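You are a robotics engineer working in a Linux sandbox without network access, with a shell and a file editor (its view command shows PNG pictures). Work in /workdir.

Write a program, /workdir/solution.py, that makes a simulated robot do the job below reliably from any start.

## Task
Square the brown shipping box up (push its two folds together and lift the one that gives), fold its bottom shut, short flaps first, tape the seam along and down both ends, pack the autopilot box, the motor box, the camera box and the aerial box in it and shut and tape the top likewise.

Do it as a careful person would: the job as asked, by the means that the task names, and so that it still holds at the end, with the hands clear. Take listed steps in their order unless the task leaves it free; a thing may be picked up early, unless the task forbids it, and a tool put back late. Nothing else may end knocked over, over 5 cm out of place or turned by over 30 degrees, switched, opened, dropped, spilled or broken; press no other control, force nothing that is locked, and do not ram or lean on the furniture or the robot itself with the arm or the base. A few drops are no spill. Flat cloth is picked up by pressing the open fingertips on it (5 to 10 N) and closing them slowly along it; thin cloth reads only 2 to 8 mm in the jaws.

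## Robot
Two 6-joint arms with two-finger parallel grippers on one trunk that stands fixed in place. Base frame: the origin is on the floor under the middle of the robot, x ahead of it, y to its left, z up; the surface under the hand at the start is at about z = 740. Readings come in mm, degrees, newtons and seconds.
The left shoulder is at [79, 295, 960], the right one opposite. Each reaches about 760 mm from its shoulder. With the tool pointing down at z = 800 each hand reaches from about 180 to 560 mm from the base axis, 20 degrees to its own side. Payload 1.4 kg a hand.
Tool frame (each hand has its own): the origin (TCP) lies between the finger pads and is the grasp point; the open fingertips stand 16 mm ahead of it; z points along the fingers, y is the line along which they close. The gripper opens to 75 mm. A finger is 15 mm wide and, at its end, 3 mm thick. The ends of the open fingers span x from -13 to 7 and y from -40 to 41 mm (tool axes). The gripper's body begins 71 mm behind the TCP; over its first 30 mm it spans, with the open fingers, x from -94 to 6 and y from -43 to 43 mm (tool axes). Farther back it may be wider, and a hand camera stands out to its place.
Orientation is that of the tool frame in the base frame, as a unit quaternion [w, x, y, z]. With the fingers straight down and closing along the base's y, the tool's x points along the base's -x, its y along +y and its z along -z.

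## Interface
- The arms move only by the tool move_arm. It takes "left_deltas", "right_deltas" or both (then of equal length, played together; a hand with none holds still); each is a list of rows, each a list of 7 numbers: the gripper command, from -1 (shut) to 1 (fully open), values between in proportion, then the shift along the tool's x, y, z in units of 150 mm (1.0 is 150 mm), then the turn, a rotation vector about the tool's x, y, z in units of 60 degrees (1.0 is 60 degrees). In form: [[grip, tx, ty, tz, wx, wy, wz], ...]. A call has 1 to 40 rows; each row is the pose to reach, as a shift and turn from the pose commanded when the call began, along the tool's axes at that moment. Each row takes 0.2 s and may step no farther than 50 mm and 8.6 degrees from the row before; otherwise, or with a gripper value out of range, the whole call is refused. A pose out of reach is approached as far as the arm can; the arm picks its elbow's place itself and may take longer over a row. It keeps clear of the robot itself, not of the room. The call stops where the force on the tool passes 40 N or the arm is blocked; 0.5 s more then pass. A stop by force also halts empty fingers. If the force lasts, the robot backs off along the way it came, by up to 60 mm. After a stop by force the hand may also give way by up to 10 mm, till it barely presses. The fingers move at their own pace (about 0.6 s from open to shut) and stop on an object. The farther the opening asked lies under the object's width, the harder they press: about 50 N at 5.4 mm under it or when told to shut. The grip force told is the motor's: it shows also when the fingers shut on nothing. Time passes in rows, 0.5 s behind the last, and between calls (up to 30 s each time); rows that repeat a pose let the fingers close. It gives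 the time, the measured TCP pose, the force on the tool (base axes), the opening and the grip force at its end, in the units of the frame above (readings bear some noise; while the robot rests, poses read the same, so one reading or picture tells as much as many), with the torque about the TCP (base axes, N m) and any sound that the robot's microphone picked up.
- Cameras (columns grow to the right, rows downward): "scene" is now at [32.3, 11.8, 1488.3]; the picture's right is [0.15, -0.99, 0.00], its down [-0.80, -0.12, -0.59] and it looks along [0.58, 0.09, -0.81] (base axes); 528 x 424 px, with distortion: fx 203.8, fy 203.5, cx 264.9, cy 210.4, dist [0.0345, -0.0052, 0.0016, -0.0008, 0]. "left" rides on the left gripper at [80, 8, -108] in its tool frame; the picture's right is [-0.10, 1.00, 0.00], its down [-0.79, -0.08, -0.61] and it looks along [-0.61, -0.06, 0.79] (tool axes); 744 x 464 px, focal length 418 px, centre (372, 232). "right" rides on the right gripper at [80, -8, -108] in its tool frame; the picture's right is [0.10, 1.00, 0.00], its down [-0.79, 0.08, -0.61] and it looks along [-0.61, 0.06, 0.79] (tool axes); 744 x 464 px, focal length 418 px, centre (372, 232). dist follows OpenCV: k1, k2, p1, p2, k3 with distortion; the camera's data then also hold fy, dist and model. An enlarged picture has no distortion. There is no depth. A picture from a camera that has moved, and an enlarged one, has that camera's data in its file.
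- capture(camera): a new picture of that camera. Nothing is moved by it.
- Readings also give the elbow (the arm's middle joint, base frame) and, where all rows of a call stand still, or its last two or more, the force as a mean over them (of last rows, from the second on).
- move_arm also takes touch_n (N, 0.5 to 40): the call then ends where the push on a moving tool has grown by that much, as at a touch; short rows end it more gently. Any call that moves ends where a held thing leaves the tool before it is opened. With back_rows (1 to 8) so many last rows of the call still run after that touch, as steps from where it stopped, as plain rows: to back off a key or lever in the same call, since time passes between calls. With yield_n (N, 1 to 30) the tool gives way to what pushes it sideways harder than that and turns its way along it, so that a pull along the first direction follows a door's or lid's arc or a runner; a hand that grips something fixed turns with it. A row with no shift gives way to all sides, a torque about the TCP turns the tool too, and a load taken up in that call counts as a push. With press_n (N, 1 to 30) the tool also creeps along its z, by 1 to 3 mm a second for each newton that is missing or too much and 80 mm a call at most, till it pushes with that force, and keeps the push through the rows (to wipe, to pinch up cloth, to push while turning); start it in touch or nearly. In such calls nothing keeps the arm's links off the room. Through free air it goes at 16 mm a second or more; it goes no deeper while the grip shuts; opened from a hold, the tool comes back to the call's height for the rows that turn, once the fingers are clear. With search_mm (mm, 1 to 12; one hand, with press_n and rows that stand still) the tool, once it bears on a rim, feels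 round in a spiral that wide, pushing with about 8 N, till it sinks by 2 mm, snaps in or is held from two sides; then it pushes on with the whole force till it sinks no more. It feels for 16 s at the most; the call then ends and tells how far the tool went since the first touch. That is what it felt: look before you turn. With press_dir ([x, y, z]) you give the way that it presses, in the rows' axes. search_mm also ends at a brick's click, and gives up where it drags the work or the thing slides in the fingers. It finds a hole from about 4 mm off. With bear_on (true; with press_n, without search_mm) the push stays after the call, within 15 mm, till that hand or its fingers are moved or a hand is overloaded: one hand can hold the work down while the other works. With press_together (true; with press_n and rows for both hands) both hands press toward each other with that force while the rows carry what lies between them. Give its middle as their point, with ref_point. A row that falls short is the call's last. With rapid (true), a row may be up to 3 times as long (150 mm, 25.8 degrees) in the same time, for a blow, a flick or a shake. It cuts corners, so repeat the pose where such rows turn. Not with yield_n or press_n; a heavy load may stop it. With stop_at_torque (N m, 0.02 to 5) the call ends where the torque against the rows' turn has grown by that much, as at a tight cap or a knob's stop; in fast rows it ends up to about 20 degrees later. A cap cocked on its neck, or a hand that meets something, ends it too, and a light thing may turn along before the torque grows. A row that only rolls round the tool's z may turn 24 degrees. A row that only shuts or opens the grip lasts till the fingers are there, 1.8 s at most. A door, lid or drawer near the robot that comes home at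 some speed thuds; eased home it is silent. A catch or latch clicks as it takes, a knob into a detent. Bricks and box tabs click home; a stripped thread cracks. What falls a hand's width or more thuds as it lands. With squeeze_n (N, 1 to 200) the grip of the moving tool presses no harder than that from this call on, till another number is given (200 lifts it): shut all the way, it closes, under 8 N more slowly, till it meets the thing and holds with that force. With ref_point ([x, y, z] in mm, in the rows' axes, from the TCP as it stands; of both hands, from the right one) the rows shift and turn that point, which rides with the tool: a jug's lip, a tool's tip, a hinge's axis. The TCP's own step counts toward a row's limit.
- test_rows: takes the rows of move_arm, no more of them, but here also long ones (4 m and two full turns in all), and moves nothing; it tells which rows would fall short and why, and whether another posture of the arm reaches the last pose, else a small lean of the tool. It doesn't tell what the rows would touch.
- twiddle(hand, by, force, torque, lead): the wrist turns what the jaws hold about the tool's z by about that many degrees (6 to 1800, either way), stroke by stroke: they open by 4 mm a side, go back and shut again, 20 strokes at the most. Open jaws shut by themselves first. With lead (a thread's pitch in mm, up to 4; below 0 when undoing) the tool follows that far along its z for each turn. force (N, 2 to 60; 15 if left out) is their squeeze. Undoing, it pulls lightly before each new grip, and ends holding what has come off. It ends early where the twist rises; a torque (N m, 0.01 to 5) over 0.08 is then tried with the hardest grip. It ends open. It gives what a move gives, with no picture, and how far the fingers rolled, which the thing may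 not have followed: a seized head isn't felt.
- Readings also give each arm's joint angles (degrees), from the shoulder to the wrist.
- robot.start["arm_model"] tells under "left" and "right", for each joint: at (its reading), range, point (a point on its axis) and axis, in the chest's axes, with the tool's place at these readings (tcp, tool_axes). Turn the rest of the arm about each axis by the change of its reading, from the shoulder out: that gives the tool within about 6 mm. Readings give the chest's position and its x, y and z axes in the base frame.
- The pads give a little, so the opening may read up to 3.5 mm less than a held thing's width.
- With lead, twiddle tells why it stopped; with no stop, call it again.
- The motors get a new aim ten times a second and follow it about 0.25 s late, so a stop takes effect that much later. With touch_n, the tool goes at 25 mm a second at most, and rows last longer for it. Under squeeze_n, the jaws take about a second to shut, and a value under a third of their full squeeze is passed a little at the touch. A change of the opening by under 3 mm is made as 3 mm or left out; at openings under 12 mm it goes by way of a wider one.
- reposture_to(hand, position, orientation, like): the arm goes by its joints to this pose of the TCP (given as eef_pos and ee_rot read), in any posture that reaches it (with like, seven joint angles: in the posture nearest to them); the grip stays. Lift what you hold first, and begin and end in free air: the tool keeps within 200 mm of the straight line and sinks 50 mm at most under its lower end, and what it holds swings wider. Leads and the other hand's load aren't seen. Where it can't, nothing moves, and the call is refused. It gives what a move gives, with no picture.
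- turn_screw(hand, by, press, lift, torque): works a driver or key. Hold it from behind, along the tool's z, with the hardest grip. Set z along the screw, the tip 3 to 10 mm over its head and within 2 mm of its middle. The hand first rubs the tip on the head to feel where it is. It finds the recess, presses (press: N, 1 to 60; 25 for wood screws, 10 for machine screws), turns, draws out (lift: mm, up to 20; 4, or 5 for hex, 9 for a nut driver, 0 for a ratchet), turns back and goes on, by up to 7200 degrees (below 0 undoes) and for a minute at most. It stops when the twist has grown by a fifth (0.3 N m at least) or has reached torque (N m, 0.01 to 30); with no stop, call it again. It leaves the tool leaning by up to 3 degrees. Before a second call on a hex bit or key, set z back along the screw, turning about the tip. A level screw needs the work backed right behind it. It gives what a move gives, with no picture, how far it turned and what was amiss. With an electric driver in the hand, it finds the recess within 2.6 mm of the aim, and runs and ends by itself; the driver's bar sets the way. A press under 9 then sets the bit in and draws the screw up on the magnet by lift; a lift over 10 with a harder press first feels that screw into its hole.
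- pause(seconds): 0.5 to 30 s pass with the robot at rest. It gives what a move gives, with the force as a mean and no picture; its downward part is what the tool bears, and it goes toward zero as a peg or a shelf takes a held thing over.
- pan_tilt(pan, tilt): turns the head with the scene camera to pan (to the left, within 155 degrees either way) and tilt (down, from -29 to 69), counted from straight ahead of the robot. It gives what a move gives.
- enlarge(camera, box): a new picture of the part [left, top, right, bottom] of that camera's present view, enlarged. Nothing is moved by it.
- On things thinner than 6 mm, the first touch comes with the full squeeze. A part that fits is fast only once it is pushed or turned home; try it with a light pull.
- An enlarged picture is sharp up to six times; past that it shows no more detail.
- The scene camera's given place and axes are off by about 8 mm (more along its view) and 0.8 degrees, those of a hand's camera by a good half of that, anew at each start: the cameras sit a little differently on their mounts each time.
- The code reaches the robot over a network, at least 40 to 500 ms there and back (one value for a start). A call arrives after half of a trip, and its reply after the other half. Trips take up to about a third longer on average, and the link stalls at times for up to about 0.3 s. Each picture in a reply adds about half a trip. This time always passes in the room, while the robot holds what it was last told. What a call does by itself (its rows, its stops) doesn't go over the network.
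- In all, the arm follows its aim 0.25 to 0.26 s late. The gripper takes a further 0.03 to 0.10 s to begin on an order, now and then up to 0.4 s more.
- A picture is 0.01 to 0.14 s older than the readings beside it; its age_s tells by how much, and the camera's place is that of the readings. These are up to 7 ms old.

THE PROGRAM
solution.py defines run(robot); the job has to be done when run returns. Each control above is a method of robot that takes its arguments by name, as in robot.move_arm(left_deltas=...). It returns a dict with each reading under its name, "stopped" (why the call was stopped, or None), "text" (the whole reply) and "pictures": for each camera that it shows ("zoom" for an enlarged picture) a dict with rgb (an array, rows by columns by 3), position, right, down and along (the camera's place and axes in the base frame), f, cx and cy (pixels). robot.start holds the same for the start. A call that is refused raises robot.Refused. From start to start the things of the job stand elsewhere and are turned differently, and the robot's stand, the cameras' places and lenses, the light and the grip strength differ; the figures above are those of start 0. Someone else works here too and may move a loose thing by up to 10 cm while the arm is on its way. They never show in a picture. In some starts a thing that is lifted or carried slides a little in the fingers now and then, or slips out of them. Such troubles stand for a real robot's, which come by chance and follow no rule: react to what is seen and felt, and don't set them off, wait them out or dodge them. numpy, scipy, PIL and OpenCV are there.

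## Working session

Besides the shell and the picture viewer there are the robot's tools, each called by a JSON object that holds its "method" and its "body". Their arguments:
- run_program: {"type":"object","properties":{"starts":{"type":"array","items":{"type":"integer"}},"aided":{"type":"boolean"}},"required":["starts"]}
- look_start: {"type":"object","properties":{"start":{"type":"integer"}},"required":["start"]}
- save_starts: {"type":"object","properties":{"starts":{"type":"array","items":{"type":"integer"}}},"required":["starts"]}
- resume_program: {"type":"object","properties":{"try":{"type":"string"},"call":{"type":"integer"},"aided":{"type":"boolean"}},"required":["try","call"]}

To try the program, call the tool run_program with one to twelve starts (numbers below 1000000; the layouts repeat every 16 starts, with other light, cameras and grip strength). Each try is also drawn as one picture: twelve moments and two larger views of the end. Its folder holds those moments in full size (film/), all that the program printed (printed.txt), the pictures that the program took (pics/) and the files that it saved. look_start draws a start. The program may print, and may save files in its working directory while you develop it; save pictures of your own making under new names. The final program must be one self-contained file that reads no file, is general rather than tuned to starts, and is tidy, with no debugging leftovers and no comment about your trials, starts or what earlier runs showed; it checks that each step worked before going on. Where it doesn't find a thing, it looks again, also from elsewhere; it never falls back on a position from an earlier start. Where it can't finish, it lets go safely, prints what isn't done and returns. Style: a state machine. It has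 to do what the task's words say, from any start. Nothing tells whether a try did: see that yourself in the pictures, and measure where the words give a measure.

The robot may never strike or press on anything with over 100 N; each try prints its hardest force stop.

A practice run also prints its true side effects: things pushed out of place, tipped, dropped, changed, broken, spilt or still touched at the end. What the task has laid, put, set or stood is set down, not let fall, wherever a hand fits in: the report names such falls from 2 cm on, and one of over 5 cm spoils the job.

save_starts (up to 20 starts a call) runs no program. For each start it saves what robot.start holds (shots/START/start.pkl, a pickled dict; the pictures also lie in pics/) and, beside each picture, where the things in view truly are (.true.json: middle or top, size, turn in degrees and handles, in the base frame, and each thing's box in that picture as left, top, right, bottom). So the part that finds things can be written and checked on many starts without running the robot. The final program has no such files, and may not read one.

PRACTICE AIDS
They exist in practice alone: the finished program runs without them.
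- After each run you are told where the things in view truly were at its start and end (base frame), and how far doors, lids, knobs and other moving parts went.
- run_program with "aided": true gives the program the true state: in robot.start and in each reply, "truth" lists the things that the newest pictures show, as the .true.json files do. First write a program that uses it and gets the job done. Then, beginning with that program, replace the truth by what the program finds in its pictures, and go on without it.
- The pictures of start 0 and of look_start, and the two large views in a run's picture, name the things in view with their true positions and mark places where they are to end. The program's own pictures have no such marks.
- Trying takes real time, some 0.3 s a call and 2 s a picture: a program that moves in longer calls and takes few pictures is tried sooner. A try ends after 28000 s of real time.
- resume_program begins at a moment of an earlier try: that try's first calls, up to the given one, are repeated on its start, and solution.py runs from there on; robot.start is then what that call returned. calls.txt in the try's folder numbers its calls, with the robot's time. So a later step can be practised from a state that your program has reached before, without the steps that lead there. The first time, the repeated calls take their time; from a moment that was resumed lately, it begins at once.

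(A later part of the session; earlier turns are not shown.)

```bash
cd /workdir; wc src/*.py
```

```text
  495  2920 21800 src/a_arm.py
  275  1781 14565 src/b_eye.py
  529  3424 28465 src/c_job.py
  466  2587 23301 src/d_job.py
   77   384  3633 src/e_main.py
 1842 11096 91764 total
```

```bash
cd /workdir; cat src/a_arm.py
```

```text
"""Squares up a flat shipping box, shuts and tapes its bottom, packs four small boxes and shuts and tapes its top."""
import re
from collections import Counter
from functools import partial
from itertools import islice, product

import cv2
import numpy as np
from scipy.ndimage import binary_fill_holes
from scipy.optimize import least_squares
from scipy.spatial.transform import Rotation as Rot


class Trouble(Exception):
    """A step cannot be done as planned."""


class Moved(Trouble):
    """A thing is no longer where it was seen."""


# ---------------------------------------------------------------- geometry (mm, degrees, newtons)

UP = np.array([0.0, 0.0, 1.0])


def vec(*values):
    return np.array(values, float)


def unit(v):
    return np.asarray(v, float) / np.linalg.norm(v)


def sin(deg):
    return np.sin(np.radians(deg))


def cos(deg):
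    return np.cos(np.radians(deg))


def rx(deg):
    return vec([1, 0, 0], [0, cos(deg), -sin(deg)], [0, sin(deg), cos(deg)])


def ry(deg):
    return vec([cos(deg), 0, sin(deg)], [0, 1, 0], [-sin(deg), 0, cos(deg)])


def rz(deg):
    return vec([cos(deg), -sin(deg), 0], [sin(deg), cos(deg), 0], [0, 0, 1])


def bearing(v):
    return np.degrees(np.arctan2(v[1], v[0]))


def wrap(deg, period=360):
    return (deg + period / 2) % period - period / 2


def corners(xs, ys, zs):
    return np.array([(x, y, z) for x in xs for y in ys for z in zs], float)


TABLE = 740.0
DOWN = np.diag([-1.0, 1.0, -1.0])


class Place:
    """Where a thing stands on the table and how it is turned."""

    def __init__(self, x, y, yaw):
        self.x, self.y, self.yaw = x, y, yaw
        self.p, self.R = vec(x, y, TABLE), rz(yaw)

    def at(self, *point):
        return self.p + self.R @ point

    def all(self, points):
        return self.p + points @ self.R.T

    def local(self, points):
        return (points - self.p) @ self.R

    def moved(self, u, v, turn=0.0):
        return Place(*self.at(u, v, 0)[:2], self.yaw + turn)

    def toward(self, other, share):
        return Place(*(self.p + (other.p - self.p) * share)[:2], self.yaw + wrap(other.yaw - self.yaw) * share)

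    def near(self, other, mm, deg):
        return np.linalg.norm(self.p - other.p) < mm and abs(wrap(self.yaw - other.yaw)) < deg


class Block:
    """The room that solids (arrays of points) take up, as an upright cuboid turned like a place."""

    def __init__(self, place, solids):
        points = place.local(np.concatenate(solids))
        self.place, self.low, self.high = place, points.min(axis=0), points.max(axis=0)

    def distance(self, points):
        local = self.place.local(points)
        return np.linalg.norm(np.maximum(np.maximum(self.low - local, local - self.high), 0), axis=-1)


def lean(heading, tilt, side=0.0):
    """A tool that points down, but by `tilt` toward the heading and by `side` to the left of it."""
    return rz(heading) @ rx(side) @ ry(-tilt) @ DOWN


# ---------------------------------------------------------------- the arms

LEFT, RIGHT = 1, -1
LIMITS = vec([-148, 173], [-88, 118], [2, 175], [-88, 88], [2, 178], [-118, 118])
STIFFNESS = vec(80, 80, 80, 10, 10, 10)
FRICTION = vec(0.23, 0.55, 0.38, 0.28, 0.32, 0.28)
MOST_BEND, MOST_GROWTH = 126.0, 27.0
FLANGE = vec([0, 0, 1], [0, 1, 0], [-1, 0, 0])
WRIST_TO_TCP = vec(44, 0, 166.3)
TIP = vec(0, 0, 16)
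LENS = vec(80, 0, -108)
GRIPPER = vec([-46, 0, -100, 48], [-44, 0, -160, 44], [25, 0, -120, 28], [80, 0, -108, 29])
FINGER = vec([-3, 2, 10, 6], [-11, 7, -10, 12], [-22, 11, -33, 17], [-38, 14, -55, 22])


def arm_base(side):
    return vec(60, 300 * side, 960)


def forward(side, q):
    """The tool's position and axes at these joint angles, and the points and axes of the six joints."""
    R0 = rz(-side * q[0])
    shoulder = arm_base(side) + R0 @ [20, 0, 0]
    elbow = shoulder + R0 @ ry(q[1]) @ [0, 0, 264]
    wrist = elbow + R0 @ ry(q[1] + q[2] - 90) @ [245, 0, 60]
    R3 = R0 @ ry(q[1] + q[2] + q[3] - 90)
    swivel = wrist + R3 @ [74, 0, 0]
    R = R3 @ rz(side * (q[4] - 90)) @ rx(-side * q[5]) @ FLANGE
    points = np.array([arm_base(side), shoulder, elbow, wrist, swivel, swivel])
    axes = np.array([-side * UP, R0[:, 1], R0[:, 1], R0[:, 1], side * R3[:, 2], -side * R[:, 2]])
    return swivel + R @ WRIST_TO_TCP, R, points, axes


def inverse(side, p, R):
    """The joint angles for a pose, and how much farther the arm could stretch."""
    w = p - R @ WRIST_TO_TCP - arm_base(side)
    L = rz(-bearing(w)) @ R @ FLANGE.T
    swivel = np.degrees(np.arcsin(np.clip(L[1, 0], -1, 1)))
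    pitch = wrap(bearing((L[0, 0], -L[2, 0])) - 60) + 60
    M = rz(-swivel) @ ry(-pitch) @ L
    out, up = np.hypot(w[0], w[1]) - 20 - 74 * cos(pitch), w[2] + 74 * sin(pitch)
    a, b, span = 264.0, np.hypot(245, 60), np.hypot(out, up)
    d = np.clip(span, 15.0, a + b - 0.01)
    bend = 180 - np.degrees(np.arccos((a * a + b * b - d * d) / (2 * a * b)))
    q2 = bearing((up, out)) - np.degrees(np.arccos((a * a + d * d - b * b) / (2 * a * d)))
    q3 = bend + bearing((245, 60))
    q = vec(-side * bearing(w), q2, q3, pitch - q2 - q3 + 90, 90 + side * swivel, -side * bearing(M[1:, 1]))
    return q, a + b - 2 - span


def plate_room(side, q):
    """How far the wrist and its camera keep from the plate that carries the arms."""
    p, R, joints, _ = forward(side, q)
    parts = [(p + R @ LENS, 32), (joints[3], 42), (joints[4], 42)]
    return min(np.hypot(max(c[0] - 165, 0), max(c[2] - 835, 0)) - r for c, r in parts)


class Aim:
    """A pose of a hand, its grip command, and the push that it gives there at a point of the tool."""

    def __init__(self, p=None, R=None, grip=None, push=(0, 0, 0), at=TIP):
        self.p, self.R, self.grip, self.push, self.at = p, R, grip, vec(*push), at

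    def after(self, last):
        p, R, grip = (b if a is None else a for a, b in zip((self.p, self.R, self.grip), (last.p, last.R, last.grip)))
        return Aim(p, R, grip, self.push, self.at)

    def point(self):
        return self.p + self.R @ self.at

    def shifted(self, by, grip=None, push=(0, 0, 0)):
        return Aim(self.p + by, self.R, self.grip if grip is None else grip, push, self.at)

    def back(self, mm, grip=None):
        return self.shifted(-mm * self.R[:, 2], grip)

    def wrench(self):
        return np.r_[self.push, np.cross(self.R @ self.at / 1000, self.push)]


SHUT = -1.0


def gap(mm):
    """The grip command for an opening."""
    return min(mm / 37.5 - 1, 1.0)


def point_aim(point, R, grip=SHUT, push=(0, 0, 0), at=TIP):
    return Aim(point - R @ at, R, grip, push, at)


class Hand:
    """What a hand reads and is told. Its aims are true poses: its joints read off by `zero`, its place by `offset`."""

    def __init__(self, name, side, reply):
        self.name, self.side = name, side
        self.zero, self.offset = np.zeros(6), np.zeros(3)
        self.bear()
        self.read(reply)
        self.rest(gap(self.width), self.reading)

    def bear(self, weight=0.0, at=(0, 0, 0), bulk=()):
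        """Notes what the hand holds: its weight, where that acts, and balls (x, y, z, radius) round it."""
        self.weight, self.weight_at, self.bulk = weight, vec(*at), np.reshape(bulk, (-1, 4))

    def read(self, reply):
        w, x, y, z = reply[self.name + '_ee_rot']
        self.reading = vec(*reply[self.name + '_eef_pos']), Rot.from_quat([x, y, z, w]).as_matrix()
        self.q = np.delete(vec(*reply[self.name + '_joint angles']), 2)
        self.width = reply[self.name + '_grip_width']
        self.p, self.R = self.pose(self.q)

    def adjust(self, zero, offset):
        q = self.joints(self.aim.p, self.aim.R)
        self.zero, self.offset = zero, offset
        (self.p, self.R), self.aim = self.pose(self.q), self.posed(q, self.aim.grip)

    def pose(self, q):
        p, R = forward(self.side, q + self.zero)[:2]
        return p + self.offset, R

    def rest(self, grip, sent):
        """Makes the hand aim where it is, given the pose that it was last sent to."""
        self.sent, self.aim = sent, Aim(self.p, self.R, grip)
        self.lead, self.bias, self.bend = np.zeros(6), np.zeros(6), 0.0

    def point(self, at=TIP):
        return self.p + self.R @ at

    def error(self):
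        return self.point(self.aim.at) - self.aim.point()

    def joints(self, p, R):
        return inverse(self.side, p - self.offset, R)[0] - self.zero

    def margins(self, aim):
        """The margins of an aim to the joints' limits, to full stretch and to the plate. Below 0 it is out of reach."""
        q, stretch = inverse(self.side, aim.p - self.offset, aim.R)
        q = q - self.zero
        return np.r_[q - LIMITS[:, 0], LIMITS[:, 1] - q, stretch / 5, plate_room(self.side, q)]

    def leeway(self, *aims):
        return min(self.margins(aim).min() for aim in aims)

    def reachable(self, aim):
        """The aim, with the tool leaning a little about its point if that brings it within reach."""
        def leant(turn):
            return point_aim(aim.point(), Rot.from_rotvec(np.radians(turn)).as_matrix() @ aim.R, aim.grip, aim.push, aim.at)

        if self.leeway(aim) > 1:
            return aim
        turn = least_squares(lambda t: np.r_[t, 10 * np.minimum(self.margins(leant(t)) - 1.5, 0)], np.zeros(3)).x
        return leant(turn) if np.linalg.norm(turn) < 20 else aim

    def azimuth(self, point):
        return bearing(point - arm_base(self.side))

    def posed(self, q, grip=None):
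        return Aim(*self.pose(q), grip)

    def balls(self, aim):
        """Balls round the hand, its forearm and its load: their centres and radii."""
        finger = FINGER + (0, 18.75 * (1 + (self.aim.grip if aim.grip is None else aim.grip)), 0, 0)
        parts = np.r_[GRIPPER, finger, finger * (1, -1, 1, 1), self.bulk]
        elbow, wrist, swivel = forward(self.side, self.joints(aim.p, aim.R) + self.zero)[2][2:5] + self.offset
        arm = [swivel, wrist, wrist + (elbow - wrist) / 3, wrist + (elbow - wrist) / 1.5]
        return np.r_[aim.p + parts[:, :3] @ aim.R.T, arm], np.r_[parts[:, 3], 42, 45, 42, 42]

    def room(self, aim, blocks, others=()):
        """How far the hand keeps from the table, from each block, and from each other set of balls."""
        centres, radii = self.balls(aim)
        gaps = [centres[:, 2] - TABLE] + [block.distance(centres) for block in blocks]
        gaps += [np.min(np.linalg.norm(centres[:, None] - c, axis=2) - r, axis=1) for c, r in others]
        return np.min(np.array(gaps) - radii, axis=1)

    def route(self, aim, blocks, others):
        """Three aims between which the joints can swing to an aim, raising the arm as far as things in the way need."""
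        q0, q1 = self.joints(self.aim.p, self.aim.R), self.joints(aim.p, aim.R)
        need = np.minimum(20, np.minimum(self.room(self.aim, blocks, others), self.room(aim, blocks, others)) - 3)
        least, best = min(self.leeway(self.aim), 0.0) - 0.4, (-np.inf, None)
        raises = [vec(0, -up, fold, 0, 0, 0) for up, fold in ((0, 0), (10, 0), (22, 0), (22, 14), (38, 0), (45, 22))]
        for a, b in sorted(product(raises, raises), key=lambda pair: np.abs(pair).sum()):
            stops = [q0, q0 + a, q1 + b, q1]
            way = [q for u, v in zip(stops, stops[1:]) for q in np.linspace(u, v, int(np.abs(v - u).max() / 5) + 2)]
            aims = [self.posed(q, aim.grip) for q in way]
            if self.leeway(*aims) > least and all(np.allclose(self.joints(m.p, m.R), q, atol=1) for m, q in zip(aims, way)):
                spare = min(np.min(self.room(m, blocks, others) - need) for m in aims)
                best = max(best, (spare, stops), key=lambda b: b[0])
                if spare >= 0:
                    break
        if best[0] < -18:
            raise Trouble('the %s hand finds no way to %s' % (self.name, np.round(aim.p)))
        return [self.posed(best[1][1]), self.posed(best[1][2], aim.grip), aim]

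    def way(self, start, end, swing=False):
        """The pose at each share of a leg: on a straight line, or with the joints turning evenly."""
        if swing:
            q0, q1 = self.joints(start.p, start.R), self.joints(end.p, end.R)
            return lambda share: self.pose(q0 + (q1 - q0) * share)
        turn = Rot.from_matrix(start.R.T @ end.R).as_rotvec()
        a, b = start.p + start.R @ end.at, end.point()

        def straight(share):
            R = start.R @ Rot.from_rotvec(turn * share).as_matrix()
            return a + (b - a) * share - R @ end.at, R
        return straight

    def command(self, q, wrench):
        """The pose to ask for, and how far off it lies, for the soft joints to give (most of) a wrench at q."""
        p, R, points, axes = forward(self.side, q + self.zero)
        unbent, room = forward(self.side, q)[0], min(plate_room(self.side, q) - 6, 16)
        for share in np.arange(1.0, 0.0, -0.03):
            force = share * wrench[:3] + UP * self.weight
            torque = share * wrench[3:] + np.cross(R @ self.weight_at / 1000, UP) * self.weight
            load = np.sum(axes * (torque + np.cross((p - points) / 1000, force)), axis=1)
            asked = np.clip(q + np.degrees(load / STIFFNESS) + self.lead + self.bias, LIMITS[:, 0] + 0.3, LIMITS[:, 1] - 0.3)
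            asked[2] = max(asked[2], 20.0)
            pose = forward(self.side, asked)[:2]
            bend = np.linalg.norm(pose[0] - unbent)
            if bend < MOST_BEND and plate_room(self.side, asked) > room:
                break
        return pose + (bend,)

    def correct(self, gain=0.8, most=6.0):
        """Adds what the hand still lacks of its aim to its command, up to a push of about `most` newtons."""
        bias = self.bias + gain * (self.joints(self.aim.p, self.aim.R) - self.q)
        self.bias = bias / max(1.0, np.max(np.abs(bias) / (most * vec(0.3, 0.3, 0.3, 1.2, 1.0, 0.6))))


def rows_needed(poses, step):
    """How many rows a list of evenly spaced poses takes."""
    pace = max(max(np.linalg.norm(b[0] - a[0]) / step, np.degrees(Rot.from_matrix(a[1].T @ b[1]).magnitude()) / 7.5)
               for a, b in zip(poses, poses[1:]))
    return max(1, int(np.ceil((len(poses) - 1) * pace)))


FELL_SHORT = re.compile(r'(left|right) hand out of reach.*?row (\d+).*?short by ([\d.]+) mm')


class Leg:
    """A stretch of motion: aims by hand, its least number of rows, its longest step, and whether the joints swing."""

    def __init__(self, aims, rows=1, step=40.0, swing=False):
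        self.aims, self.rows, self.step, self.swing = aims, rows, step, swing


class Rig:
    """Moves the two soft arms, feeding forward the forces, loads and joint friction that would bend them off."""

    def __init__(self, robot):
        self.robot, self.heard, self.snaps, self.stopped = robot, '', 0, None
        self.hands = Hand('left', LEFT, robot.start), Hand('right', RIGHT, robot.start)

    def go(self, *legs, **options):
        """Plays legs (a bare dict of aims is a plain leg). Tells whether they ran without a stop."""
        legs = [leg if isinstance(leg, Leg) else Leg(leg) for leg in legs]
        used = [h for h in self.hands if any(h in leg.aims for leg in legs)]
        now, plan = {h: h.aim for h in used}, {h: [] for h in used}
        for leg in legs:
            to = {h: h.reachable(leg.aims[h].after(now[h])) if h in leg.aims else now[h] for h in used}
            ways = {h: h.way(now[h], to[h], leg.swing) for h in used}
            n = max([leg.rows] + [int(np.linalg.norm(to[h].push - now[h].push) / 4 + 0.99) for h in used] +
                    [rows_needed([way(s) for s in np.linspace(0, 1, 9)], leg.step) for way in ways.values()])
            for h in used:
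                least = min(h.leeway(now[h]), 0.0) - 0.5
                for s in np.arange(1, n + 1) / n:
                    aim = h.reachable(Aim(*ways[h](s), at=to[h].at))
                    if h.leeway(aim) < least:
                        raise Trouble('the %s hand cannot reach %s' % (h.name, np.round(aim.p)))
                    wrench = now[h].wrench() * (1 - s) + to[h].wrench() * s
                    grip = now[h].grip if leg.swing and s < 0.5 else to[h].grip
                    plan[h].append((h.joints(aim.p, aim.R), wrench, grip, leg.swing and h in leg.aims))
            now = to
        rows = {h: self.commands(h, plan[h]) for h in used}
        for h in used:
            h.aim = now[h]
        return self.send(rows, options)

    def do(self, *legs, **options):
        if not self.go(*legs, **options):
            raise Trouble('a move was stopped: %s' % self.stopped)
        for h in self.hands:
            if np.linalg.norm(h.error()) > 42:
                raise Trouble('the %s hand is held up' % h.name)

    def travel(self, aims, blocks):
        """Takes hands through free air to their aims: together, or in turn where they would meet."""
        routes = {}
        for h, aim in aims.items():
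            others = [o.balls(a) for o in self.hands if o is not h for a in (o.aim, aims.get(o, o.aim))]
            routes[h] = [h.aim] + h.route(h.reachable(aim), blocks, others)
        for group in [[h] for h in aims] if len(aims) > 1 and self.meet(routes) else [list(aims)]:
            legs = [Leg({h: routes[h][k + 1] for h in group}, swing=True) for k in range(3)
                    if any(np.linalg.norm(routes[h][k + 1].p - routes[h][k].p) > 0.5 for h in group)]
            self.do(*legs or [{h: aims[h] for h in group}])

    def meet(self, routes):
        """Whether the hands would come too near each other on these routes."""
        gaps = []
        for k, share in product(range(3), np.linspace(0, 1, 9)):
            left, right = (Aim(*h.way(*routes[h][k:k + 2], True)(share), 1.0) for h in self.hands)
            gaps.append(self.hands[0].room(left, [], [self.hands[1].balls(right)])[1])
        return min(gaps) < min(25, gaps[0] - 3, gaps[-1] - 3)

    @staticmethod
    def commands(h, plan):
        rows, last = [], h.joints(h.aim.p, h.aim.R)
        for q, wrench, grip, afresh in plan:
            h.lead, last = np.clip(h.lead + q - last, -FRICTION, FRICTION), q
            h.bias = h.bias * (0.6 if afresh else 1.0)
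            rows.append(h.command(q, wrench) + (grip,))
        return rows

    @staticmethod
    def at_once(rows):
        """How many rows make a call: a push that grows much within one would be taken for a blocked arm."""
        count = 40
        for h in rows[0]:
            bends = vec(h.bend, *(row[h][2] for row in rows))
            count = min(count, *np.flatnonzero(bends - np.minimum.accumulate(bends) > MOST_GROWTH) - 1, 40)
        return max(count, 1)

    def send(self, rows, options):
        """Sends rows, parting those that step too far. After a stop the hands aim where they are."""
        fine, last, self.heard = [], {h: h.sent for h in rows}, ''
        for row in zip(*rows.values()):
            row = dict(zip(rows, row))
            n = max(rows_needed([last[h], row[h]], 46.0) for h in rows)
            ways = {h: h.way(Aim(*last[h]), Aim(*row[h][:2], at=np.zeros(3))) for h in rows}
            fine += [{h: ways[h](k / n) + row[h][2:] for h in rows} for k in range(1, n + 1)]
            last = {h: row[h][:2] for h in rows}
        while fine:
            part, deltas = fine[:self.at_once(fine)], {}
            for h in rows:
                p0, R0 = h.sent
                deltas[h.name + '_deltas'] = [
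                    np.r_[grip, R0.T @ (p - p0) / 150, np.degrees(Rot.from_matrix(R0.T @ R).as_rotvec()) / 60].tolist()
                    for p, R, _, grip in (row[h] for row in part)]
            reply = self.note(self.robot.move_arm(**deltas, **options))
            short = {hand: (int(row), float(mm)) for hand, row, mm in FELL_SHORT.findall(reply['text'])}
            count = min([len(part)] + [row for row, _ in short.values()])
            for h in rows:
                (p, R, h.bend, grip), before = part[count - 1][h], part[count - 2][h][0] if count > 1 else h.sent[0]
                lacking = short.get(h.name, (0, 0.0))[1]
                h.sent = p + (before - p) * lacking / max(np.linalg.norm(before - p), lacking, 1e-6), R
                if reply['stopped']:
                    h.rest(part[0][h][3], h.reading)
                elif any(mm > 8 for _, mm in short.values()):
                    h.rest(grip, h.sent)
                    self.stopped = 'it would meet the robot'
            if self.stopped:
                return False
            fine = fine[count:]
        return True

    def note(self, reply):
        for h in self.hands:
            h.read(reply)
        self.stopped = reply['stopped']
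        heard = ' '.join(line for line in reply['text'].splitlines() if line.startswith('heard'))
        self.heard, self.snaps = self.heard + heard, self.snaps + ('snap' in heard)
        return reply

    def resync(self, h):
        """Sends a free hand to its aim by an absolute order if it is far off: a stop leaves its command unknown."""
        if np.linalg.norm(h.error()) > 7 or Rot.from_matrix(h.R.T @ h.aim.R).magnitude() > np.radians(1.8):
            h.sent, h.bias = forward(h.side, h.joints(h.aim.p, h.aim.R))[:2], np.zeros(6)
            self.note(self.robot.reposture_to(hand=h.name, position=h.sent[0].tolist(), like=np.insert(h.q, 2, 0).tolist(),
                                              orientation=np.roll(Rot.from_matrix(h.sent[1]).as_quat(), 1).tolist()))

    def wait(self, seconds):
        self.note(self.robot.pause(seconds=seconds))

    def settle(self, *hands, within=2.0, tries=3):
        """Brings free hands onto their aims."""
        for _ in range(tries):
            off = [h for h in hands if np.linalg.norm(h.error()) > within]
            for h in off:
                h.correct()
            if off:
                self.go({h: h.aim for h in off})
```

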